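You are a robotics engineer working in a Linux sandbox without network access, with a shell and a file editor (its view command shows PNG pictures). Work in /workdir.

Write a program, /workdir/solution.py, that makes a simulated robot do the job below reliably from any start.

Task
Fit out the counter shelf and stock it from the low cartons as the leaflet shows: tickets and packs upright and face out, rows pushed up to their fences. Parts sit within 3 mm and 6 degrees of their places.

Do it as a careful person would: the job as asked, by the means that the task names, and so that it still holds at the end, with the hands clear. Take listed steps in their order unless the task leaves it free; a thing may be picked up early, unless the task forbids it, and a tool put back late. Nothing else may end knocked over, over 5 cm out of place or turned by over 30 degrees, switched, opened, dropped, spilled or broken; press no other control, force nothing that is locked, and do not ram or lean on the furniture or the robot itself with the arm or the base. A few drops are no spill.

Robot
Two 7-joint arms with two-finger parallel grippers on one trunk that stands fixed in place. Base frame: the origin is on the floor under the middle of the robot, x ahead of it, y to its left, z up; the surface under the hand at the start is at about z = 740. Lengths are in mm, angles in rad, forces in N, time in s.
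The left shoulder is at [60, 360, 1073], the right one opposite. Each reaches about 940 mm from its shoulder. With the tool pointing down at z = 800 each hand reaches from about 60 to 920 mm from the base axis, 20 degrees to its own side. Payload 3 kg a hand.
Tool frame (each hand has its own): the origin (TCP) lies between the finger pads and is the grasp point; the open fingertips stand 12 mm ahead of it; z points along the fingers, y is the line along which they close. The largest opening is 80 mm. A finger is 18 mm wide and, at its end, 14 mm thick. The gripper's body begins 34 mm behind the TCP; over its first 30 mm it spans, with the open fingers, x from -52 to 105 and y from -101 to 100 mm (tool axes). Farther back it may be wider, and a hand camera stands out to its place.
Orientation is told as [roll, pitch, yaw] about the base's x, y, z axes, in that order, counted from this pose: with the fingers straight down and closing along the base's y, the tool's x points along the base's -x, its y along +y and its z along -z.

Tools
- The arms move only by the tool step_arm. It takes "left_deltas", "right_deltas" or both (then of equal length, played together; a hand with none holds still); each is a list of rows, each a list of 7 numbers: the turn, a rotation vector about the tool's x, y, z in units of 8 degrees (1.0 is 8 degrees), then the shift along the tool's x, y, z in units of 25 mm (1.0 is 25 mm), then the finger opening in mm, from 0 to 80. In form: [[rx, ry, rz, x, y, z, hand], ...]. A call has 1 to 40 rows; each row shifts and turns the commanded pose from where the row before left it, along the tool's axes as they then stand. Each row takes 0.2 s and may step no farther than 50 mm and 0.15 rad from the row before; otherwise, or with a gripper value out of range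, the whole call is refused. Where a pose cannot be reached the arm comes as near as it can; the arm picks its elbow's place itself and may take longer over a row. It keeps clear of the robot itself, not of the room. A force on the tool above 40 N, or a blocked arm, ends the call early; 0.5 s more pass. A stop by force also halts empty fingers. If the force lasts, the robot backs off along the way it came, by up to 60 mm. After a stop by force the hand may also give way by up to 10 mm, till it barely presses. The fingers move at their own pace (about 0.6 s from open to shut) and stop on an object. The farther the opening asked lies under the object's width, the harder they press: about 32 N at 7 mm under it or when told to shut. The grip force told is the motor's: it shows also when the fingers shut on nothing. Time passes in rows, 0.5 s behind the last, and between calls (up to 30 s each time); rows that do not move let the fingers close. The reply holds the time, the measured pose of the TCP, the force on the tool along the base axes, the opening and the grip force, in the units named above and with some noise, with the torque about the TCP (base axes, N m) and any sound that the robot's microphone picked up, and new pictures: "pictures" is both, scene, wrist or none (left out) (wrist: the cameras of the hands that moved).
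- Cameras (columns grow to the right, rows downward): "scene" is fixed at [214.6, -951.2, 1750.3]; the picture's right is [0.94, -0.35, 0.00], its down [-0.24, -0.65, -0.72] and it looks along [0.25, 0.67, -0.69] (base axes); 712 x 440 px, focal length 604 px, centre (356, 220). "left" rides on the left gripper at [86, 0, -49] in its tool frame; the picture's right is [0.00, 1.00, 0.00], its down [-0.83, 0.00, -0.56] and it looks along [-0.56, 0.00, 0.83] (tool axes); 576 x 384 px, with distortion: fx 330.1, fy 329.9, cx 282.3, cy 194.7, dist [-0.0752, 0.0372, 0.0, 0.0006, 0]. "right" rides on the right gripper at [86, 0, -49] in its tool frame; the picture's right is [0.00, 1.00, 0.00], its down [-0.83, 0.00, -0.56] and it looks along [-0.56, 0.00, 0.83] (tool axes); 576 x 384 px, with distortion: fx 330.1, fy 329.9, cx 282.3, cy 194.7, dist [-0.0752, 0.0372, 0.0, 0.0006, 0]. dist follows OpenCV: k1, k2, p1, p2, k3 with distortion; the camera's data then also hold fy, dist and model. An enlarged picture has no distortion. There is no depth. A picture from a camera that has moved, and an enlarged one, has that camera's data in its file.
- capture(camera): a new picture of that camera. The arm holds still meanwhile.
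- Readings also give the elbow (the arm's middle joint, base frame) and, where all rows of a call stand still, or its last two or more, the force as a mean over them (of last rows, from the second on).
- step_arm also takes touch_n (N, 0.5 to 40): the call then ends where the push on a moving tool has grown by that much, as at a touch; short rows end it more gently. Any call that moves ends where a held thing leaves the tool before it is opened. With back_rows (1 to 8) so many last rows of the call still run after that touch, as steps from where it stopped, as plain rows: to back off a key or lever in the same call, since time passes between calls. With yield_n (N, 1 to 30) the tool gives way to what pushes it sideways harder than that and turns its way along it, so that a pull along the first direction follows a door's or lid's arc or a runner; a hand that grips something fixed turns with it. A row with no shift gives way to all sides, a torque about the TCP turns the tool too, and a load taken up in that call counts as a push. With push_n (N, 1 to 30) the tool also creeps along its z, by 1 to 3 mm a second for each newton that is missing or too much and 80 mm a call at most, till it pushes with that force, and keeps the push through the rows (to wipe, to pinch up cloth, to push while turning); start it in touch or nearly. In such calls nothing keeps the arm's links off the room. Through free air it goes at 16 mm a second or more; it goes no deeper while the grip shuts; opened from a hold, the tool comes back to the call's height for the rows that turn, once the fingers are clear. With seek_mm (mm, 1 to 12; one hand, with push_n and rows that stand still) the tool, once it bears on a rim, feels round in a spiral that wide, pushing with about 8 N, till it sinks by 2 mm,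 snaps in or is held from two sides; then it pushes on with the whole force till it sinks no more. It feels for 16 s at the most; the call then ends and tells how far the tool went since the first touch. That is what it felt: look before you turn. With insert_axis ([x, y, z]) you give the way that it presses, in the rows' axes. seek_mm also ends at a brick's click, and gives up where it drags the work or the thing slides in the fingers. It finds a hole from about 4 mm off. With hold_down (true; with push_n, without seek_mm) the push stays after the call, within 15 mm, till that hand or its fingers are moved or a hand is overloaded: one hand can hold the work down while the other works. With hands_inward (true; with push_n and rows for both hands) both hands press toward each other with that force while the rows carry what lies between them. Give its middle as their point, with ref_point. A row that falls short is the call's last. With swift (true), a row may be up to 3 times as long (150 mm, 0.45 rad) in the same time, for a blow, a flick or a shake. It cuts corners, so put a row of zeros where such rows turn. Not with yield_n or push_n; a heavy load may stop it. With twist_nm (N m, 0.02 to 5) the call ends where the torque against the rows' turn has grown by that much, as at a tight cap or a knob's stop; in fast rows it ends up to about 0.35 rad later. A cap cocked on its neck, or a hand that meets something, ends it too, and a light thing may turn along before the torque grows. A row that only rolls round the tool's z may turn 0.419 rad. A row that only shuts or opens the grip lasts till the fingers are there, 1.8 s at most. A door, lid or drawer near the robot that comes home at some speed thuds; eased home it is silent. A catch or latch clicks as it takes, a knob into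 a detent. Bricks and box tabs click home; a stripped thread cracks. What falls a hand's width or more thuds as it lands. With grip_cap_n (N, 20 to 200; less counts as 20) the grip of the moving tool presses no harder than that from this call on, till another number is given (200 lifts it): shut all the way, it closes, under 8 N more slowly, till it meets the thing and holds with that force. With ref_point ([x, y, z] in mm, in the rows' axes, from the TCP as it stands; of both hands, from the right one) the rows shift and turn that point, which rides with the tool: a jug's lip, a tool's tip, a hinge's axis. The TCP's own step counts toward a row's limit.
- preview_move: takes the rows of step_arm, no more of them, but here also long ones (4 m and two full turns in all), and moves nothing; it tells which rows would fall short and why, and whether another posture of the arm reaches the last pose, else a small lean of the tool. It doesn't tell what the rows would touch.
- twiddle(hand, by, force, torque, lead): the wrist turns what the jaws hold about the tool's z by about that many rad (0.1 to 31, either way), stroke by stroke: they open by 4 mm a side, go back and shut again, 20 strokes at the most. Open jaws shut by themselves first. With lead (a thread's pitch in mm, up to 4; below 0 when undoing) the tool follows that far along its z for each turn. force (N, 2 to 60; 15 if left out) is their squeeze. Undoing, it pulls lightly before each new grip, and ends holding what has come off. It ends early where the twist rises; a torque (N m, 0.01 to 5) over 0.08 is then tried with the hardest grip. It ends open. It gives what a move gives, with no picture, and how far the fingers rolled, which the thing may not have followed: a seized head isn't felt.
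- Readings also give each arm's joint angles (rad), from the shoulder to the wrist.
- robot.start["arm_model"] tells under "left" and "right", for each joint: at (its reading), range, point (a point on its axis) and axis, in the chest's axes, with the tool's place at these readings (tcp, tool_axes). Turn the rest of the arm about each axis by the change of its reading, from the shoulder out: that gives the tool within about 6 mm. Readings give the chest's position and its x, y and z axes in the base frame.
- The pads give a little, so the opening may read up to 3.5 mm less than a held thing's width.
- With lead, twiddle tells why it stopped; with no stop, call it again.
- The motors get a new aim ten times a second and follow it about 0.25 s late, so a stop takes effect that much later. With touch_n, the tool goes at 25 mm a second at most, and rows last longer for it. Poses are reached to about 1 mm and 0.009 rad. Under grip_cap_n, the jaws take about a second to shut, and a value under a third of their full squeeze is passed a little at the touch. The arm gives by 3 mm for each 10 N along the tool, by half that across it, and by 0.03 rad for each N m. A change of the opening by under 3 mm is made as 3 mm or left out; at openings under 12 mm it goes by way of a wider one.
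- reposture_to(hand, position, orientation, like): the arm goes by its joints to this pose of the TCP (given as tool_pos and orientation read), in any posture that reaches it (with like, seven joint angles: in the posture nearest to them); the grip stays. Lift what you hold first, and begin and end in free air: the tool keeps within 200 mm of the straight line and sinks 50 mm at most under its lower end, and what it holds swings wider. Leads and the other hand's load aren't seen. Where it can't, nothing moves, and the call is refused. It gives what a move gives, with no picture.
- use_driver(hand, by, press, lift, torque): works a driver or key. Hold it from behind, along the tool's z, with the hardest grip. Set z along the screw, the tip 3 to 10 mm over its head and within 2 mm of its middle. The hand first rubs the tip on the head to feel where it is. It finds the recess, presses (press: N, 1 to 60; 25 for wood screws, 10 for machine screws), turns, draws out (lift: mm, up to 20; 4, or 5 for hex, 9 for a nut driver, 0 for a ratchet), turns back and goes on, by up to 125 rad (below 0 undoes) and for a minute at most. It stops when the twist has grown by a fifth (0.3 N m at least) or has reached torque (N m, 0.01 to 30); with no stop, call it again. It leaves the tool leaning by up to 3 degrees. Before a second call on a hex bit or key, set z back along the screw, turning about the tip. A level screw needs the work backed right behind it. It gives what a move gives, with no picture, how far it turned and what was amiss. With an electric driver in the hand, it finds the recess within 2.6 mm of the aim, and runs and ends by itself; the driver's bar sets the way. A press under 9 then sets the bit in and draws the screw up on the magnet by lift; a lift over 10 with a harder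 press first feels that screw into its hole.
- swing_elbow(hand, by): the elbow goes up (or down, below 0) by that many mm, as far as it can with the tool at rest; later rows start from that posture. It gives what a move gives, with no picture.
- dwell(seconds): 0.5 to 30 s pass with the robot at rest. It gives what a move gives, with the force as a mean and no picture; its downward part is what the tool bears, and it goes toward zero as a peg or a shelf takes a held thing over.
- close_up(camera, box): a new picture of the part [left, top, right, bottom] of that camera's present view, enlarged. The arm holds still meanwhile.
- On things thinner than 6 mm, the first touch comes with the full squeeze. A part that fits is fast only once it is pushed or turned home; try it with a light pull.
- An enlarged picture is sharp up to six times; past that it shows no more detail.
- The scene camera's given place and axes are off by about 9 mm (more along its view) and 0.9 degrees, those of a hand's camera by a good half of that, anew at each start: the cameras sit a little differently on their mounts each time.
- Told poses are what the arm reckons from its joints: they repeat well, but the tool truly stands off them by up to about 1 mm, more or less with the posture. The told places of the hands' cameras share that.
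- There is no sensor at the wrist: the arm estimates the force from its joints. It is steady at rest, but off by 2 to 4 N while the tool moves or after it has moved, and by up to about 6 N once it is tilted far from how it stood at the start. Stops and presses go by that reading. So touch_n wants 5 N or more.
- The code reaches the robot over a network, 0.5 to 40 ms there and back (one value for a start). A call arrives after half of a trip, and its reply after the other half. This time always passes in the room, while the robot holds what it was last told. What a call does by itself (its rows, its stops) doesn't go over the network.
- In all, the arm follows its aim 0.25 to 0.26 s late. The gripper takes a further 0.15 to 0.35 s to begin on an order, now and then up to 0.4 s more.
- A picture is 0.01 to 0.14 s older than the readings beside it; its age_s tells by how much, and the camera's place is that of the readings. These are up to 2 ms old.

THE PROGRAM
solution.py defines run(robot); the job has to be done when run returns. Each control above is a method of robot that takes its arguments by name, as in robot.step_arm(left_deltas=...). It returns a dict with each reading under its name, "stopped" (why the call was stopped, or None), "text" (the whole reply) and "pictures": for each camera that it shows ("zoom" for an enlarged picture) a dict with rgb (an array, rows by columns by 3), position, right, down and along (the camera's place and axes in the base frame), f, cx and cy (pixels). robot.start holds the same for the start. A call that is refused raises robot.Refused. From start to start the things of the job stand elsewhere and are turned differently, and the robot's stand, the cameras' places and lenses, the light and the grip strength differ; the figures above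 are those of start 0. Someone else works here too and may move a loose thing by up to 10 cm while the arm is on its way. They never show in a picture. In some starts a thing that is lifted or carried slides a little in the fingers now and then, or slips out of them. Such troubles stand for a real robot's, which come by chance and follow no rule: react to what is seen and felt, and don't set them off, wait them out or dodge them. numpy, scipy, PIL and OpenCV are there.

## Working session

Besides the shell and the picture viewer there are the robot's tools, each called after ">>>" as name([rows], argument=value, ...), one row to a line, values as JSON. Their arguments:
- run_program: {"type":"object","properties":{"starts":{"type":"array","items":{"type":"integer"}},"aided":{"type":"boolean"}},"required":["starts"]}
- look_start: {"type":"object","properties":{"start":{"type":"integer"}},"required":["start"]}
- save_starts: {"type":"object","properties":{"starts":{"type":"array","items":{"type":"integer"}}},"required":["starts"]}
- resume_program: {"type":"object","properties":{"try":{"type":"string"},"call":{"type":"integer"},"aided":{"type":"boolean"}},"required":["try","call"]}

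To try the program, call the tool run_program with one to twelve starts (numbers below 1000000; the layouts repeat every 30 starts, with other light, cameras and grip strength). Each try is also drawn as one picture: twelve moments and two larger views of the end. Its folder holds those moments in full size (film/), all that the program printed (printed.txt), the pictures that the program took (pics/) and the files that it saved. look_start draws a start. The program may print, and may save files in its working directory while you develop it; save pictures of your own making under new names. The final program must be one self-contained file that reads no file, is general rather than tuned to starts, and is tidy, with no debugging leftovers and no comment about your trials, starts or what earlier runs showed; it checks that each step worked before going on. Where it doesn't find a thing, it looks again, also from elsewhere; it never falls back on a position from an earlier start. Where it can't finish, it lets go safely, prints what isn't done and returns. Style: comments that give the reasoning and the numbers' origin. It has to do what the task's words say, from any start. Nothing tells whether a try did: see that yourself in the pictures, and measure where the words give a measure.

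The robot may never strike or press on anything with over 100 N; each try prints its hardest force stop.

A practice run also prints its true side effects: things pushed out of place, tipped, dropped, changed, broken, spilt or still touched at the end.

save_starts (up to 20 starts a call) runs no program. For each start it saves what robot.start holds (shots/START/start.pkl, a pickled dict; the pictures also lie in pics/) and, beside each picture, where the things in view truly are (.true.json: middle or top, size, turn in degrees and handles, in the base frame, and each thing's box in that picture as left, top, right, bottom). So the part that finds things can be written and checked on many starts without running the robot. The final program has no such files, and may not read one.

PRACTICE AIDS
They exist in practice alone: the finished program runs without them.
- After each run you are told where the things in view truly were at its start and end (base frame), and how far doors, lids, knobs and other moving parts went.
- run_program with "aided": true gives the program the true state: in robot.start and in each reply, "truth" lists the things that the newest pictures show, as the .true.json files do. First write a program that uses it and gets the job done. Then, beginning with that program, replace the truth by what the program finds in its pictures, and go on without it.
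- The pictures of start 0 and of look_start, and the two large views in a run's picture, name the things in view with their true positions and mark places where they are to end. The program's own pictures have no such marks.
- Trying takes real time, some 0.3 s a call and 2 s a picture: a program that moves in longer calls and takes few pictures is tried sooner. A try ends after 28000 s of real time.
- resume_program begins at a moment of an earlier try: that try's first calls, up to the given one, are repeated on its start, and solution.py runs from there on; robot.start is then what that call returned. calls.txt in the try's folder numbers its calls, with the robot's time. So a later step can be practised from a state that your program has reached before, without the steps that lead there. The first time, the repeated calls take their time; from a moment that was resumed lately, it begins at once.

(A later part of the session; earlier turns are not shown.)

```bash
cd /workdir && cat src/40_handling.py src/45_finding.py
```

```text
# ---------------------------------------------------------------- taking and setting down

SEAT_DEPTH = 12.0          # every slot's floor lies this far under the deck
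FINGER_GAP = 16.5          # a finger's thickness, and room to open a little
SAG = 15.0                 # a thing may have slid down this far and still be held
VIEW_HEIGHT = 155.0        # the longest thing just fills a picture from here
CARRY_PACE = 25.0          # mm a row

# What a hand holds: the tool's pose in the thing's frame, the opening, and where it came from.
Load = namedtuple("Load", "kind grip width home")


def grip_on(arm, kind, along=0.0):
    """The tool's pose in the frame of a thing that it holds by its faces, with the camera to the
    arm's own side. A pack is taken high, so that the gripper clears the taller packs beside it."""
    depth = 14 if not kind.is_pack else 8 if kind is LAVENDER else 6
    return hand(0, arm.side * along, -depth, -arm.side * np.pi / 2)


def leaning(kind, angle):
    """A pack's frame, in its upright one, once it has rolled back by this angle on the rounded
    edge of its foot."""
    centre = np.array([kind.thickness / 2 - PACK_ROUNDING, 0, PACK_ROUNDING - kind.height])
    return Frame(centre + [PACK_ROUNDING * angle, 0, 0]) @ Frame.at(pitch=angle) @ Frame(-centre)


def inspect(arm, kind, frame, reach=(22, 40)):
    """An upright thing's frame, measured from straight above, where an error in its height does
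    not shift it. None if no such thing stands within reach of the frame."""
    for _ in range(4):
        picture = arm.look_down(frame.origin + VIEW_HEIGHT * UP, wrap(frame.yaw, np.pi))
        score, seen = sightings(picture, kind, frame, reach, 0.15)[0]
        log('see', kind.name, arm.robot.n, round(score, 2), seen.origin, round(np.degrees(seen.yaw), 1), true_of(arm, kind, seen))
        off, frame = abs((frame.inverse() @ seen).origin), seen
        if off[0] < kind.thickness / 6 + 2 and off[1] < 8:
            break
    return frame if score > 0.35 * kind.is_pack and genuine(picture, kind, score, frame) else None


def gauge(arm, kind, place):
    """How far a plate's top stands beside its place, and how far above it. The first shows from
    straight above; the second by how much the top shifts when it is seen from one side."""
    across, slopes = [], []
    for aside in (0, 60 * np.sign(place.axes[:, 0] @ (arm.shoulder + [550, 0, 0] - place.origin))):
        picture = arm.look_down(place([aside, 0, VIEW_HEIGHT]), wrap(place.yaw, np.pi))
        guess = place @ Frame([across[0] if across else 0, 0, 0])
        score, seen = sightings(picture, kind, guess, (7, 1), 0.03)[0]
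        log('placed', arm.robot.n, round(score, 2), (place.inverse() @ seen).origin, true_of(arm, kind, seen))
        if score < 0.12:
            raise Astray("it does not stand in its slot", kind, place)
        across.append((place.inverse() @ seen).origin[0])
        eye = place.inverse()(picture.eye)
        slopes.append((across[-1] - eye[0]) / eye[2])
    high = (across[1] - across[0]) / (slopes[1] - slopes[0])
    log('GAUGE', kind.name, round(across[0] - high * slopes[0], 1), round(high, 1))
    return across[0], high


def close_on(arm, load, force):
    """Shuts the fingers and checks by their opening that they hold the load."""
    arm.grip(0, grip_cap_n=force)
    if abs(arm.width - load.width) > 2:
        raise Astray("the fingers did not close on it", load.kind, arm.pose @ load.grip.inverse())
    arm.load = load


def take(arm, kind, frame, grip):
    """Grips an upright thing by its faces and eases it off its floor."""
    grasp = frame @ grip
    arm.opening = kind.thickness + (7 if kind.is_pack else 9)
    arm.move(*arm.way_to(grasp.at_height(frame.origin[2] + 55), frame.origin[2] + 55))
    arm.feel(grasp, touch_n=8)
    short = arm.pose.origin - grasp.origin
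    if np.linalg.norm(short) > 4:
        raise Astray("the fingers did not get round it", kind, frame)
    close_on(arm, Load(kind, grip.shifted(short[2] * UP), kind.thickness, frame), 20 if kind.is_pack else 200)
    arm.move(arm.pose.shifted(15 * UP), pace=5)


def carry(arm, place):
    """Lifts the load clear of everything that stands, and takes it across to above the place."""
    kind, grip = arm.load.kind, arm.load.grip
    tallest = DECK_Z + (kind.height if kind.is_pack else DIVIDER.height - SEAT_DEPTH)
    up, *across, _ = arm.way_to(place @ grip, tallest + SAG + kind.height + grip.origin[2])
    arm.move(up, pace=CARRY_PACE)
    arm.move(*across, pace=CARRY_PACE)


def lower(arm, place, *via):
    """Lowers the load till it bears on something; returns how far above its place that is."""
    goal = place @ arm.load.grip
    near = min(SAG, arm.pose.origin[2] - goal.origin[2] + 3)
    arm.touch_down(*(goal.shifted(shift) for shift in (*via, near * UP, -4 * UP)))
    log('touch', arm.pose.origin - goal.origin)
    return arm.pose.origin[2] - goal.origin[2]


def let_go(arm, *via):
    """Opens no wider than needed, so as to touch no neighbour, and rises clear."""
    arm.load = None
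    arm.grip(max(12, arm.width + 3.2))
    arm.move(*via, [arm.pose, *via][-1].at_height(arm.pose.origin[2] + 42), pace=7)


def stand(arm, place, room, slack=0.0):
    """Sets the pack down, coming in from a little behind so as not to graze what is in front.
    If the row in front stands back by some slack, the pack's foot first shoves it up."""
    behind = place.shifted([slack, 0, 0])
    carry(arm, behind.shifted([room, 0, 0]))
    sag = lower(arm, behind, [room, 0, SAG + 8])
    if sag > SAG + 3:
        raise Trouble("something is in the way where it is to stand")
    if slack:
        skim = place.shifted((sag + 3) * UP) @ arm.load.grip
        arm.feel(arm.pose.shifted(3 * UP), skim.shifted([-1.5, 0, 0]), pace=2, touch_n=8)
        lower(arm, place)
    if place.axes[0, 2] < 0.1:
        return let_go(arm)
    # Once the front finger is above the row, the rear one tips the leaning pack forward.
    above = (place @ arm.load.grip).shifted(max(15, sag) * UP)
    let_go(arm, *(above.shifted([-ahead, 0, ahead / 4]) for ahead in (0, 2, 4, 6)))


def slot_in(arm, place, attempts):
    """Lowers the plate into a slot; returns whether it is in. If it bears early it has met the rim,
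    or it has slid in the fingers and is home already; feeling round for the slot settles both."""
    goal = place @ arm.load.grip
    for attempt in range(attempts):
        aside = (arm.pose.origin - goal.origin) * [attempt, attempt, 0]
        start = arm.pose.origin[2] - goal.origin[2] + 3 * attempt
        if lower(arm, place.shifted(aside), start * UP) < 3:
            return True
        caught = arm.step([[0.0] * 6] * 3, push_n=8, seek_mm=3)
        high = arm.pose.origin[2] - goal.origin[2]
        log('SEEK', arm.pose.origin - goal.origin, caught)
        if not caught:    # then its press stays in the commanded pose, at 0.4 mm a newton
            arm.feel(arm.pose.shifted(0.4 * arm.force))
        if high < 3:
            return True
    return caught and high < SAG + 3


def nudge(arm, kind, place, lean):
    """Pushes a leaning plate's top slowly to its place with one finger, and no farther, or it
    would tip over to the other side. The tips stay above the lower plates beside it."""
    arm.opening = kind.thickness + 9
    start = place @ grip_on(arm, kind).at_height(7).shifted([lean, 0, 0])
    way = -place.axes[:, 0] * (lean + np.sign(lean) * 4.5)
    arm.move(*arm.way_to(start.shifted(15 * UP), place.origin[2] + 50))
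    if not arm.feel(start, pace=6, touch_n=8):
        arm.feel(start.shifted(way), pace=1.2, touch_n=8)
    arm.move(start.shifted(0.7 * way + 2 * UP), start.shifted(0.7 * way + 25 * UP), pace=6)


def put_back(arm):
    """Returns the load to where it was taken from."""
    home = arm.load.home
    carry(arm, home)
    if arm.load.kind.is_pack:
        lower(arm, home)
    else:
        slot_in(arm, home, 1)
    let_go(arm)


# ---------------------------------------------------------------- finding what has fallen
# A fallen thing may lie at any angle and height, so it is looked at from five points and the
# pose is sought that fits all five pictures. Such a pose is six numbers: the thing's middle, its
# yaw, the slope of its long axis and its lean about that axis.

VIEWS = ((0, 0), (120, 0), (0, 70), (-120, 0), (0, -70))
VIEWS_Z = 1000.0


def wrapper(kind, rows):
    """Points on a pack, from its middle, with their normals and their paleness. The section's
    shape, between an oval and a box, is the one that makes views from all sides agree."""
    paleness = 0.25 + 0.1 * np.array([[int(digit) for digit in row] for row in rows.split()])
    turn = np.linspace(-np.pi, np.pi, 721)
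    half = np.array([kind.thickness - 3, 2, kind.height - 4]) / 2
    ring = np.transpose([np.sin(turn), 0 * turn, np.cos(turn)])
    ring /= np.linalg.norm(ring / half, 3.6, axis=1)[:, None]
    arc = np.cumsum(np.linalg.norm(np.diff(ring, axis=0), axis=1))
    count, across = paleness.shape
    ring = ring[np.searchsorted(arc, np.arange(count) * arc[-1] / count)]
    points = ring[:, None] + np.outer(10 * (np.arange(across) - (across - 1) / 2), [0, 1, 0]) - UP
    return points.reshape(-1, 3), np.repeat(unit(ring * abs(ring) ** 1.6 / half ** 3.6), across, 0), paleness.ravel()


# How pale the packs' print is (green over blue, 0 to 9), read off hand camera pictures. Each
# group runs along the pack in steps of 10 mm; the groups go round it in steps of 5 mm, from the
# foot over the face and the top.
WRAPPERS = {
    TRAVEL: wrapper(TRAVEL, """
        334444476 113344465 211111222 111111111 111111111 222111111 553333332 663433333 662333333 652333334
        542323223 322223222 221112332 221111221 211111222 222222353 222222463 112222242 111222222 333333333
        555555555 555555555 555555555 333333333 222222223 433345555 555557777 777767777 777777777 545444444
        211111121 222222243"""),
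    POCKET: wrapper(POCKET, """
        5557588 5547577 7445457 8767667 7777777 7787787 7777777 8888777 7888577 7888489 7888479 7888446
        5887334 3674455 3343333 4546466 5557588 4447376 4333334 4333334 4544454 4555554 4555553 3445553
        3445553 3555665 4554777 6666787 7777777 5665554 3333333 4447476"""),
    LAVENDER: wrapper(LAVENDER, """
        4555544444 3444444433 4333344433 4444444444 4444444444 4444444444 4444444444 4444444444 5444454434
        4455554434 3344454444 3344444444 4455555544 4455555544 4444555544 4334444544 4333344444 4333334433
        3444444433 4555544444 3444444333 3333333333 3333333333 4443444444 4333444444 4444444443 4444444443
        4444444444 4444444444 4444445555 4544457776 5656558887 6777659997 8889869998 7888868888 4444444444
        3333333333 3444444333"""),
}


def closed(image, size):
    """The image with its dark gaps of up to this many pixels filled."""
    return cv2.morphologyEx(np.pad(image, size), cv2.MORPH_CLOSE, np.ones((size, size)))[size:-size, size:-size]


def features(picture, kind, boxes):
    """For each pixel: how surely it could be part of a thing of this kind, whether it is clear of
    the fingers and the boxes, and how pale it is. A pack is blue all over but for its print."""
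    rgb = cv2.GaussianBlur(picture.rgb, (0, 0), 0.7) / np.float32(picture.arm.cast)
    red, green, blue = rgb.transpose(2, 0, 1) + 8
    pale, clear = np.clip(green / blue, 0.25, 1.15), picture.clear(boxes)
    if kind.is_pack:
        purple = np.clip(((red - green) / np.maximum(blue - green, 1) - 0.05) / 0.2, 0, 1)
        body = np.clip((0.9 - pale) / 0.2, 0, 1) * (purple if kind is LAVENDER else 1 - 0.8 * purple)
        body = cv2.blur(body, (3, 3))
        label = closed(body * clear, 121) * np.interp(red / blue, [1.45, 1.75], [1, 0])     # not carton brown
        belongs = np.maximum(closed(body, 13), closed(label, 13))
    else:
        belongs = np.sqrt(likeness(rgb, kind.colours[0]))
    if kind in TICKETS:      # its print fills all of its face but a coloured border
        belongs = closed(belongs ** (2 if kind is YELLOW_TICKET else 1), 51)
    if kind in FENCES:       # as grey as the bench, but for a tinge of blue or the glare on it
        belongs *= np.maximum(np.interp(cv2.blur(blue / red, (3, 3)), [1.04, 1.1], [0.45, 1.15]),
                              np.interp(picture.rgb.min(2), [195, 235], [0, 1.15]))
        boxes = [*boxes, *fittings(picture.arm.shelf)]      # these have its colour
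    return np.dstack([belongs, clear, pale]).astype(np.float32)


def overhang(kind, slope, lean):
    """How far a thing reaches above and below its middle."""
    radius = PACK_ROUNDING * kind.is_pack
    return (radius + abs(np.sin(lean)) * (kind.thickness / 2 - radius) + 0.4 * kind.length * abs(np.sin(slope))
            + abs(np.cos(lean)) * (kind.height / 2 - radius))


def heading(frame):
    """The yaw that a thing would have if it were stood up about its long axis."""
    return np.arctan2(-frame.axes[0, 1], frame.axes[1, 1])


def lean_of(frame):
    """How far a thing has tipped backward about its long axis."""
    return np.arctan2(-frame.axes[2, 0], frame.axes[2, 2])


def axes_of(poses):
    return Rotation.from_euler("ZXY", poses[..., 3:]).as_matrix()


def print_fit(views, kind, poses):
    """For each pose of a pack, the correlation of its print with the pictures, less what is too
    pale, too blue or no part of a pack at all."""
    points, normals, paleness = WRAPPERS[kind]
    turned = axes_of(poses).transpose(0, 2, 1)
    points, normals = poses[:, None, :3] + points @ turned, normals @ turned
    sums = 0
    for picture, image in views:
        values, inside = picture.sample(image, points)
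        belongs, clear, pale = values.transpose(2, 0, 1)
        share = inside * clear * np.maximum(np.sum(unit(picture.eye - points) * normals, 2) - 0.3, 0) + 1e-6
        sums += np.array([np.sum(share * term, 1) for term in
                          (1, 1 - belongs, pale, paleness, pale ** 2, paleness ** 2, pale * paleness)])
    foreign, a, b, aa, bb, ab = sums[1:] / sums[0]
    correlation = (ab - a * b) / np.sqrt((aa - a * a + 0.001) * (bb - b * b) + 1e-9)
    return (correlation * sums[0] / (sums[0] + 0.05 * len(paleness))
            - np.sqrt(aa - 2 * ab + bb) - foreign)


def outline_fit(views, kind, poses, gap):
    """For each pose, how well the pictures show its outline, sampled gap mm inside and outside."""
    middle = poses[:, None, :3]
    x, y, z = axes_of(poses).transpose(2, 0, 1)[:, :, None]
    radius = 0.4 * kind.thickness * kind.is_pack
    along = np.linspace(-1, 1, 6)[:, None] * kind.length * (0.25 if kind.is_pack else 0.4)
    across = np.array([-0.3, 0, 0.3])[:, None] * kind.height
    total, weight = 0, 1e-6
    for picture, image in views:
        normal = unit(np.cross(y, middle - picture.eye))
        edge = radius * normal + sum(axis * (size / 2 - radius) * np.sign(np.sum(axis * normal, 2, keepdims=True))
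                                     for axis, size in ((x, kind.thickness), (z, kind.height)))
        rim = np.hstack([edge + along * y, y * kind.length / 2 + across * z])
        out = np.hstack([np.repeat(normal, 6, 1), np.repeat(y, 3, 1)])
        rim += 0.7 * out * (not kind.is_pack)        # its colour bleeds this far over a plate's edge
        rim, out = np.hstack([rim, -rim]), gap * np.hstack([out, -out])
        (inner, a), (outer, b) = (picture.sample(image, middle + rim + way) for way in (-out, out))
        seen = a * b * inner[..., 1] * outer[..., 1]
        total, weight = total + seen * (inner[..., 0] - outer[..., 0]), weight + seen
    sides = np.add.reduceat(total, [0, 6, 9, 15], 1) / (np.add.reduceat(weight, [0, 6, 9, 15], 1) + 2)
    return sides @ [0.3, 0.1, 0.3, 0.1] if kind.is_pack else (sides.mean(1) + sides.min(1)) / 2


def pose_fit(views, kind, poses, gap):
    """Nothing sinks into the bench, and a plate does not float above the rack or the deck."""
    lowest = poses[:, 2] - overhang(kind, *poses[:, 4:].T)
    fit = outline_fit(views, kind, poses, gap) - 0.02 * np.maximum(BENCH_Z - 1 - lowest, 0) - 0.2 * abs(poses[:, 4])
    if kind.is_pack:
        return fit + print_fit(views, kind, poses)
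    floor = np.where(views[0][0].arm.shelf.inverse()(poses[:, :3])[:, 0] > HOLDER_X - 6, DECK_Z, RAILS_Z)
    return 2 * fit - 0.04 * np.maximum(lowest - floor, 0)


def poses_of(pictures, kind, last, boxes):
    """The best fitting poses (score, frame of the middle) for things of this kind. Random poses,
    most of them turned as the thing last was, climb to their best fit in ever sharper pictures."""
    random = np.random.default_rng(0)
    maps = [features(picture, kind, boxes) for picture in pictures]
    centre = last.origin[:2]
    poses = random.uniform([*centre - 120, BENCH_Z, 0, 0, -np.pi / 2],
                           [*centre + 120, DECK_Z, 0, 0, np.pi / 2], (600, 500, 6))
    poses[..., 2] += overhang(kind, 0, poses[..., 5])
    poses[..., 3] = heading(last) + 0.15 * random.standard_cauchy((600, 500)) + np.pi * (np.arange(500) % 2)
    fill = np.mean([picture.sample(cv2.GaussianBlur(image[..., 0] * image[..., 1], (0, 0), 6), poses[..., :3])[0]
                    for picture, image in zip(pictures, maps)], 0)
    poses = poses.reshape(-1, 6)[np.argsort(-(fill * random.random(fill.shape) ** 0.5).ravel())[:12000]]
    for gap, keep in ((6, 200), (4, 60), (3, 20)) if kind.is_pack else ((7, 300), (3, 80), (1.2, 20)):
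        blur = (1.0 if kind.is_pack else 0.7) * gap
        views = [(picture, cv2.GaussianBlur(image, (0, 0), blur)) for picture, image in zip(pictures, maps)]
        scores = np.concatenate([pose_fit(views, kind, some, gap) for some in np.array_split(poses, 20)])
        best = np.argsort(-scores)
        cells = np.round(poses[best] / [15, 25, 15, 0.5, 1, 0.6])      # the best of each cell goes on
        best = best[np.sort(np.unique(cells, axis=0, return_index=True)[1])[:keep]]
        poses, scores = poses[best], scores[best]
        for step in np.geomspace(0.8, 0.15, 16) * gap:
            moved = poses + random.normal(size=(600 // keep, *poses.shape)) * step * [1, 1, 1, 0.025, 0.02, 0.05]
            fits = pose_fit(views, kind, moved.reshape(-1, 6), gap).reshape(moved.shape[:2])
            better = fits.max(0) > scores
            poses[better] = moved[fits.argmax(0), np.arange(len(poses))][better]
            scores = np.maximum(scores, fits.max(0))
    found = []
    for i in np.argsort(-scores):
        if all(np.linalg.norm((poses[i, :3] - other.origin) * [1, 1, 0.3]) > 20 for _, other in found):
            found.append((scores[i], Frame(poses[i, :3], axes_of(poses[i]))))
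    return found


def settled(kind, middle):
    """A plate that is nearly level, and nearly at the height of a floor, lies flat on that floor.
    A fence is seen less exactly than the others, since it is half clear."""
    for floor in np.array([BENCH_Z, RAILS_Z, DECK_Z]) + kind.thickness / 2:
        if abs(middle.origin[2] - floor) < 4.5 and abs(middle.axes[2, 2]) < (0.35 if kind in FENCES else 0.13):
            return Frame.at(*middle.origin[:2], floor, heading(middle), np.sign(lean_of(middle)) * np.pi / 2)
    return middle


def right_way(pictures, kind, middle, last):
    """A plate's outline fits four ways. Its top is told by a divider's rounded corners, a fence's
    white stripe or a ticket's print; for the rest, a plate that falls does not spin round."""
    maps = [np.sqrt(likeness(picture.rgb / np.float32(picture.arm.cast), kind.colours[0])) for picture in pictures]
    end, top = kind.length / 2 - 2, kind.height / 2 - 2

    def colour(way, ys, z):
        return np.mean([picture.sample(image, way(grid([0], ys, z)))[0] for picture, image in zip(pictures, maps)])

    def odds(way):
        along = np.linspace(-0.8, 0.8, 20) * end
        if kind is DIVIDER:
            marks = -colour(way, [-end, end], top)
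        elif kind in TICKETS:
            plain = colour(way, along, 2 - top)
            printed = plain - colour(way, along, 0)
            marks = plain - colour(way, along, top - 10) + (0.15 - printed) * np.sign(way.axes[2, 0])
        else:
            marks = colour(way, along, top)
        log('way', way.axes[:, 1].round(1), way.axes[:, 2].round(1), round(marks, 2))
        return marks + way.axes[:, 1] @ last.axes[:, 1] + 3 * way.axes[2, 2] ** 5

    return max((middle @ Frame.at(yaw=yaw, pitch=pitch) for yaw in (0, np.pi) for pitch in (0, np.pi)), key=odds)


def locate(arm, kind, last, boxes):
    """The frame of a thing that lies near where it last was, and is none of these boxes; or None."""
    pictures = [arm.look_down(np.array([*last.origin[:2] + shift, VIEWS_Z])) for shift in VIEWS]
    found = poses_of(pictures, kind, last, boxes)
    located(arm, kind, last, boxes, found)
    score, middle = found[0]
    if score < (0.4 if kind.is_pack else 0.22):
        return None
    if not kind.is_pack:
        middle = right_way(pictures, kind, settled(kind, middle), last)
    return middle @ Frame([0, 0, kind.height / 2])
```

```bash
cd /workdir && cat src/50_righting.py; cat dev/debug.py dev/resume.py dev/drops.py dev/exp17.py dev/exp15.py
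```

```text
# ---------------------------------------------------------------- standing it up again

# What the gripper shows from below, in the tool's frame: x from and to, y from and to, z, and
# whether the part moves with the fingers. These are the pads, their flanks, the body and the camera.
UNDERSIDE = ((-9, 9, 0, 14, TIP, 1), (-9, 9, 0, 27, -12, 1), (-18, 18, 0, 101, -35, 0), (-52, 106, 0, 20, -44, 0))
HANDS_APART = 53.0         # two grippers that cross on one thing clear each other at this distance


def depth_in(points, boxes):
    """How far the points have to rise to be above all these upright boxes."""
    depth = 0.0
    for frame, half in boxes:
        local = frame.inverse()(points)
        depth = np.max((half[2] - local[:, 2]) * np.all(abs(local[:, :2]) < half[:2], 1), initial=depth)
    return depth


def clearance(pose, opening, boxes):
    """How far the gripper has to rise from this pose to clear the boxes."""
    points = np.vstack([grid(np.linspace(x0, x1, 24), np.linspace(y0, y1, 18) + moves * opening / 2, z)
                        for x0, x1, y0, y1, z, moves in UNDERSIDE]).reshape(-1, 3)
    return depth_in(pose(np.vstack([points, points * [1, -1, 1]])), boxes)


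def press(arm, kind, point, yaw):
    """Sets the fingertips, spread along a thing, on this point of it; returns their height."""
    pose = min((hand(*point + TIP * UP, yaw + turn) for turn in (0, np.pi)),
               key=lambda pose: abs(arm.angles(pose)[2] + 0.5 * arm.side))
    arm.opening = 0.25 * kind.length
    arm.move(*arm.way_to(pose.at_height(CLEAR_Z - 30)))
    if not arm.touch_down(pose.shifted(12 * UP), pose.shifted(-14 * UP)) or arm.pose.origin[2] > pose.origin[2] + 12:
        raise Trouble("the fingertips did not come down on it")
    return arm.pose.origin[2] - TIP


def drag(arm, *poses):
    """Takes the thing along under the fingertips, whose rubber holds better than any floor."""
    stopped = arm.feel(*poses, pace=3, push_n=5)
    arm.move(arm.pose.shifted(20 * UP), pace=4)
    if stopped:
        raise Trouble("it could not be dragged")


def slide(arm, kind, frame, along, shift):
    """Shifts a standing pack by a pinch so far along it, near its end."""
    grasp = frame @ grip_on(arm, kind, arm.side * along)
    arm.opening = kind.thickness + 4
    arm.move(*arm.way_to(grasp.shifted(60 * UP)))
    if arm.touch_down(grasp.shifted(20 * UP), grasp) and arm.pose.origin[2] > grasp.origin[2] + 10:
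        raise Trouble("the fingers did not get round its end")
    arm.grip(0, grip_cap_n=20)
    arm.feel(arm.pose.shifted(shift), pace=2, touch_n=8)
    let_go(arm)


def tip_up(arm, kind, frame):
    """Stands a leaning pack up by drawing its highest edge round the edge that it stands on."""
    lean = lean_of(frame)
    if lean < 0:
        frame, lean = frame @ HALF_TURN, -lean
    wide, tall = kind.thickness - 2 * PACK_ROUNDING, kind.height - 2 * PACK_ROUNDING
    span, balance = np.hypot(wide, tall), np.arctan2(wide, tall)
    high = press(arm, kind, frame([-wide / 2, 0, -PACK_ROUNDING]) + PACK_ROUNDING * UP, heading(frame))
    # Pictures make a steep lean look less than it is; then the height of that edge tells it better.
    felt = balance + np.arccos(min((high - CARTON_Z - 2 * PACK_ROUNDING + 1) / span, 1))
    log('TIP', np.degrees(lean), np.degrees(felt), high)
    lean = np.clip(felt, lean, lean + 0.3)

    def edge(angle):
        back = span * np.sin(angle - balance) + 2 * PACK_ROUNDING * angle
        return Frame.at(yaw=heading(frame))([back, 0, span * np.cos(angle - balance)])

    drag(arm, *(arm.pose.shifted(edge(angle) - edge(lean)) for angle in np.linspace(lean, 0, 16)))


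def roll_up(arm, kind, frame):
    """Stands a lying pack up on its foot. The tallest does not fit between the fingers, so one
    fingertip hooks under the top while the other bears on the face near the foot."""
    floor = press(arm, kind, frame([0, 0, -kind.height / 2]) + kind.thickness / 2 * UP, heading(frame)) - kind.thickness
    foot = Frame.at(*frame([0, 0, -kind.height])[:2], floor, np.arctan2(*frame.axes[1::-1, 2]))
    camera = -arm.side * np.sign(foot.axes[0, 0]) * np.pi / 2
    hook, rise = 6.5, kind.thickness - 6.5      # the hooking tip's height, and the other's above it
    spread = min(80, np.hypot(kind.height - 9.5, rise))

    def holding(angle, opening):
        # The hand turns with the pack, but by 0.9 rad at most, or its body would meet the floor.
        edge = Frame([PACK_ROUNDING, 0, PACK_ROUNDING])
        pack = foot @ edge @ Frame.at(-PACK_ROUNDING * angle, pitch=-angle) @ edge.inverse()
        tilt = max(np.arcsin(rise / opening), angle - 0.9)
        return pack @ Frame.at(kind.height, 0, hook, pitch=tilt) @ hand(-opening / 2, 0, TIP, camera)

    last, beyond = holding(0, spread), 8 * foot.axes[:, 0]
    arm.move(arm.pose.shifted(30 * UP))
    arm.opening = spread
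    arm.move(*arm.way_to(last.shifted(beyond + 50 * UP)))
    arm.reply = arm.robot.swing_elbow(hand=arm.name, by=-90)     # keeps the wrist off its stop
    if arm.feel(last.shifted(beyond + 3 * UP), last.shifted(3 * UP), touch_n=8):
        if np.linalg.norm(arm.pose.origin - last.origin) > 7:
            raise Trouble("the fingers did not get round it")
    arm.move(last.shifted(-2 * UP), pace=2)
    for degrees in range(0, 86, 5):
        arm.opening = spread * np.interp(degrees, [50, 75], [1, 0.75])
        pose = holding(np.radians(degrees), arm.opening)
        ease = np.clip(0.25 * (arm.force[2] - 10), -1.5, 3)      # about 10 N keep the foot from sliding
        arm.move((arm.pose @ last.inverse() @ pose).shifted(ease * UP))
        last = pose
    arm.move(arm.pose.shifted(8 * UP), arm.pose.shifted(25 * UP - 3 * beyond), pace=5)


def sweep(arm, way):
    """Lowers the open fingers at the start of the way and moves them slowly along it."""
    arm.move(*arm.way_to(way[0].shifted(45 * UP)))
    arm.touch_down(way[0].shifted(9 * UP), way[0])
    short = max(0, arm.pose.origin[2] - way[0].origin[2])
    if short > 9:
        raise Trouble("the fingers did not get round it")
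    arm.feel(*(pose.shifted(share * short * UP) for pose, share in zip(way, np.linspace(1.3, 0, len(way)))),
             pace=3, touch_n=8)


def straddling(arm, kind, frame, angle, along, back, depth):
    """The hand across the top of a plate that has swung on its foot to this lean; so far back
    from the top toward the foot, and with the tips so far under the top."""
    foot = Frame.at(*frame([0, 0, -kind.height]), heading(frame))
    x, z = kind.height * np.sin(angle) - np.sign(lean_of(frame)) * back, kind.height * np.cos(angle)
    return foot @ grip_on(arm, kind, along).at_height(z - depth + TIP).shifted([x, 0, 0])


def pull_up(arm, kind, frame, home, boxes):
    """Takes a leaning plate, if there is room: one finger catches its top edge and swings it up
    about its foot, going deeper as it does, and then both close on it."""
    lean = lean_of(frame)
    opening = 22 if abs(lean) < 0.9 else 30      # the other finger has to clear the sloping face
    back = opening / 2 - 1

    def way(along):
        angles = np.linspace(lean, np.sign(lean) * back / kind.height, 9)
        return [straddling(arm, kind, frame, lean, along, back - 6, 9),
                *(straddling(arm, kind, frame, angle, along, back, 9 + 16 * share ** 2)
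                  for angle, share in zip(angles, np.linspace(0, 1, 9)))]

    def rises(along):
        return [clearance(pose, opening, boxes) for pose in way(along)]

    along = min(np.linspace(-1, 1, 21) * (kind.length / 2 - 8), key=lambda along: max(rises(along)) + abs(along) / 20)
    if max(rises(along)[:2]) > 7 or max(rises(along)) > 14:
        return False
    arm.opening = opening
    sweep(arm, [pose.shifted(rise * UP) for pose, rise in zip(way(along), rises(along))])
    close_on(arm, Load(kind, grip_on(arm, kind, along).at_height(-8), kind.thickness, home), 200)
    return True


def shove(arm, kind, frame, boxes):
    """Pushes a leaning plate 30 mm along, so that its end comes free of the one it leans on."""
    for end in (1, -1):
        way = [straddling(arm, kind, frame, lean_of(frame), end * (kind.length / 2 + past), -3, 22)
               for past in (16, -21, -17)]
        if arm.reaches(way[0]) and not clearance(way[0], 22, boxes):
            arm.opening = 22
            sweep(arm, way)
            return True
    return False


def facing(kind, frame):
    """Only a ticket has a face that matters; another plate is counted the way that suits the wrist."""
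    return frame if kind in TICKETS or frame.axes[1, 1] > 0 else frame @ HALF_TURN


def edge_grip(arms, kind, frame, boxes, spare):
    """An arm and its grip on a lying plate's top and foot, with so much room to spare between the
    fingers and the boxes; or None. The grip leaves enough of the plate free for the other hand."""
    upper, end = np.sign(frame.axes[2, 0]), kind.length / 2 - 9
    for along in sorted(np.arange(HANDS_APART - end, end, 4), key=lambda along: abs(along - HANDS_APART / 2)):
        for arm in arms:
            grip = (Frame.at(0, arm.side * along, -kind.height / 2, pitch=upper * np.pi / 2)
                    @ hand(0, 0, TIP - kind.thickness / 2, -arm.side * np.pi / 2))
            if arm.reaches(frame @ grip) and not clearance(frame @ grip, kind.height + 8 + 2 * spare, boxes):
                return arm, grip
    return None


def take_flat(arm, kind, frame, grip):
    """Takes a lying plate by its edges, after a touch has told its height exactly."""
    face = frame([0, 0, -kind.height / 2]) + kind.thickness / 2 * UP
    slope = 9 * abs(frame.axes[2, 2] / frame.axes[2, 0])         # a fingertip's side meets it first
    frame = frame.shifted((press(arm, kind, face, heading(frame)) - slope - face[2]) * UP)
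    arm.move(arm.pose.shifted(70 * UP))
    arm.opening = kind.height + 8
    arm.move(*arm.way_to((frame @ grip).shifted(60 * UP), 0))
    arm.touch_down((frame @ grip).shifted(8 * UP), frame @ grip)
    if np.linalg.norm(arm.pose.origin - (frame @ grip).origin) > 2.5:
        raise Trouble("the fingers did not get round it")
    close_on(arm, Load(kind, grip, kind.height, frame), 20)


def hand_over(giver, taker, home):
    """Passes a plate that is held by its edges to the other hand, which takes it by its faces.
    Each hand leans by 45 degrees, so that neither wrist is strained."""
    kind, grip = giver.load.kind, giver.load.grip
    upper = np.sign(grip.origin[0])
    meet = Frame.at(430, 0, 1000, roll=giver.side * np.pi / 4) @ Frame.at(yaw=upper * giver.side * np.pi / 2)
    hold = grip_on(taker, kind, HANDS_APART - giver.side * grip.origin[1])
    giver.move(*giver.way_to(meet @ grip), pace=CARRY_PACE)
    taker.opening = 24
    taker.move(meet @ hold @ Frame([30, 0, -130]), meet @ hold @ Frame([0, 0, -50]))
    try:
        if taker.feel(meet @ hold, touch_n=6):
            raise Trouble("the other hand did not get round it")
        close_on(taker, Load(kind, hold, kind.thickness, home), 200)
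        giver.load = None
    finally:
        empty = giver if taker.load else taker
        empty.grip(empty.width + 12)
        empty.move(empty.pose @ Frame([0, 0, -40]), empty.pose @ Frame([40, 0, -130]))

# ---- development wrapper (not part of the final program)
import pickle as _pk, time as _tm
np.set_printoptions(precision=2, suppress=True, linewidth=200)
_LOG = []
def log(*a):
    if not _LOG: _LOG.append(open('log.txt', 'w'))
    print(*a, file=_LOG[0], flush=True)
class Spy:
    def __init__(s, robot):
        s.r = robot; s.start = robot.start; s.Refused = robot.Refused; s.n = 0; s.truths = []; s.truth = robot.start.get('truth')
    def __getattr__(s, name):
        f = getattr(s.r, name)
        def g(**k):
            r = f(**k); s.n += 1
            if r.get('truth'): s.truth = r['truth']
            if r.get('pictures'): s.truths = s.truths[-5:]+[r.get('truth') or []]
            if name == 'step_arm':
                for h in ('left', 'right'):
                    if h + '_deltas' in k:
                        o = {a: b for a, b in k.items() if 'deltas' not in a}
                        extra = [l for l in r['text'].split('\n') if not l.startswith(('left_', 'right_', 'chest', 'clock', 'left joints', 'right joints', 'head', 'stops so'))]
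                        log(f"   #{s.n} t{r['clock']} {h[0]} n{len(k[h+'_deltas'])} {r[h+'_tool_pos']} {r[h+'_orientation']} F{r[h+'_contact_force']} w{r[h+'_grip_width']}/{k[h+'_deltas'][-1][6]:.0f} g{r[h+'_grip_force']}", o or '', ' '.join(extra)[:230])
            else: log(f"   #{s.n} {name}", r.get(k.get('hand','')+'_joint angles'))
            return r
        return g
_look = Arm.look
def _look2(self):
    p = _look(self); keep(p); return p
def keep(p, data=None):
    a = p.arm
    data = dict(data or a.reply['pictures'][a.name]); data['rgb'] = cv2.imencode('.png', np.asarray(data['rgb'], np.uint8))[1]
    _pk.dump(dict(pic=data, arm=a.name, cast=a.cast, mount=a.mount, bleed=getattr(a, 'bleed', 0.2), shelf=a.shelf and (a.shelf.origin, a.shelf.axes), truth=a.robot.truth,
                  read={k: v for k, v in a.reply.items() if k not in ('pictures', 'text', 'truth')}), open(f'p{a.robot.n:03d}.pkl', 'wb'))
Arm.look = _look2

_NAMES={'divider':'lane','long fence':'long','short fence':'short'}
def _true(arm, kind, near):
    nm=_NAMES.get(kind.name,kind.name.split()[0])
    T=[t for t in (arm.robot.truth or []) if t['name'].startswith(nm) and np.linalg.norm(t['centre']-near)<60]
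    return min(T,key=lambda t:np.linalg.norm(t['centre']-near)) if T else None
def true_of(arm, kind, frame):
    c=frame([0,0,-kind.height/2]); t=_true(arm,kind,c)
    return t and f"err {c-t['centre']} yaw {t['yaw']+90} tilt {t['tilt']}"
def held(arm, kind, tag):
    f=arm.pose@arm.load.grip.inverse()@Frame([0,0,-kind.height/2]); t=_true(arm,kind,f.origin)
    log('HELD',tag,arm.robot.n,kind.name,t and f"{f.inverse()(t['centre'])} tilt {t['tilt']}")
def lane(arm, kind):
    log('LANE',[(x['name'][:3],arm.shelf.inverse()(x['centre']).round(1).tolist(),x['yaw'],x['tilt']) for x in arm.robot.truth or [] if x['name'][:4]==kind.name[:4] and abs(x['centre'][1]-arm.shelf.origin[1])<200])
def located(arm, kind, last, boxes, found):
    n=arm.robot.n; nm=_NAMES.get(kind.name,kind.name.split()[0])
    T={tuple(t['centre']):t for tr in arm.robot.truths[-5:] for t in tr if t['name'].startswith(nm)}
    T=[t for t in T.values() if t['tilt']>8 or all(np.linalg.norm(t['centre']-b[0].origin)>12 for b in boxes)]
    t=min(T,key=lambda t:np.linalg.norm((t['centre']-last.origin)[:2])) if T else None
    if t and t['tilt']<8 and np.linalg.norm((t['centre']-last.origin)[:2])>150: t=None
    _pk.dump(dict(kind=kind.name,last=(last.origin,last.axes),boxes=[(f.origin,f.axes,h) for f,h in boxes],truth=t),open(f'loc{n:04d}.pk','wb'))
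    s,f=found[0]; e=Rotation.from_matrix(f.axes).as_euler('ZXY',True)
    msg=f"  L{n} {s:.2f}/{found[1][0] if found[1:] else 0:.2f} {f.origin.round().astype(int)} {e.round().astype(int)} "+(f"err {(f.origin-t['centre']).round().astype(int)} y{t['yaw']+90:.0f} t{t['tilt']}" if t else '')
    log(msg); print(f' L{n}:t{t["tilt"] if t else None}'+('?' if not t or np.linalg.norm(f.origin-t['centre'])>9 else ''),end='')
_run=run
def run(robot): _run(Spy(robot))
def surveyed(job):
    T={tuple(t['centre']):t for tr in job.robot.truths[-2:] for t in tr}
    for k,f,s in job.standing:
        nm=_NAMES.get(k.name,k.name.split()[0]); c=f([0,0,-k.height/2])
        e=min((c-t['centre'] for t in T.values() if t['name'].startswith(nm)),key=np.linalg.norm,default=None)
        log('SURVEY',k.name,s,c,e)
# ---- resume harness: RESUME=(run dir, call) set before this file
import glob as _gl
def resumed(robot):
    robot = Spy(robot)
    pics = {}
    for h in ('left', 'right'):
        r = robot.r.capture(camera=h); pics[h] = r['pictures'][h]
    robot.start = dict(robot.start); robot.start.update({k: v for k, v in r.items() if k != 'pictures'}); robot.start['pictures'] = pics
    robot.n = RESUME[1] + 2
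    job = Job(robot)
    for f in sorted(_gl.glob(f'/workdir/runs/{RESUME[0]}/p*.pkl')):
        k = _pk.load(open(f, 'rb')); a = job.arms[k['arm'] == 'right']
        if k['shelf']: a.mount, a.bleed, a.shelf = k['mount'], k['bleed'], Frame(*k['shelf'])
        a.cast=k.get('cast',np.ones(3))
    for a in job.arms: a.opening = min(80, a.width) if a.read('grip_force') < 5 else 0
    job.shelf = job.arms[1].shelf
    return job
def after_plates(robot):
    global RESUME
    RESUME=min([('048_start76',267),('048_start77',315),('048_start78',265),('048_start79',232)],key=lambda r:np.linalg.norm(np.subtract(_pk.load(open(f'/workdir/runs/{r[0]}/p{r[1]}.pkl','rb'))['read']['right_tool_pos'],robot.start['right_tool_pos'])))
    job=resumed(robot)
    job.placed={(x,y):(k,seat_of(k,x,y)) for k,x,y in STEPS[:10]}
    return job
# ---- practice drops: the hand tilts and opens during chosen lifts
_rng=np.random.default_rng()
_carry=carry
DROP=dict(test=lambda arm:False)
def carry(arm, place):
    if not DROP['test'](arm): return _carry(arm, place)
    kind, grip = arm.load.kind, arm.load.grip
    tallest = DECK_Z + (kind.height if kind.is_pack else DIVIDER.height - SEAT_DEPTH)
    up, *across, _ = arm.way_to(place @ grip, tallest + SAG + kind.height + grip.origin[2])
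    tilt=_rng.choice([-1,1])*_rng.uniform(*DROP.get('tilt',(.03,.2)))
    arm.move(up.shifted(-_rng.uniform(0,20)*UP)@Frame.at(roll=tilt),pace=CARRY_PACE)
    arm.load=None; arm.opening=max(12,arm.width+8); arm.step([[0.]*6]*3)
    raise Astray("drop",kind,arm.pose@grip.inverse())
def run(robot):
    job=after_plates(robot)
    todo=[]
    DROP['test']=lambda arm: bool(todo) and todo.pop()
    DROP['tilt']=(.2,.55)
    for kind,x,y in STEPS[10:]:
        todo[:]=[_rng.random()<.8]
        p=job.do(kind,x,y)
        if p: print('FAILED',p); break
ATTEMPTS=3; MOVES=7
def run(robot):
    job=Job(Spy(robot)); job.begin()
    todo=[]
    DROP['test']=lambda arm: bool(todo) and todo.pop()
    DROP['tilt']=(.03,.15)
    for kind,x,y in STEPS[:10]:
        todo[:]=[kind is not DIVIDER or _rng.random()<.4]
        p=job.do(kind,x,y)
        if p: print('FAILED',p); break
ATTEMPTS=3; MOVES=6
```

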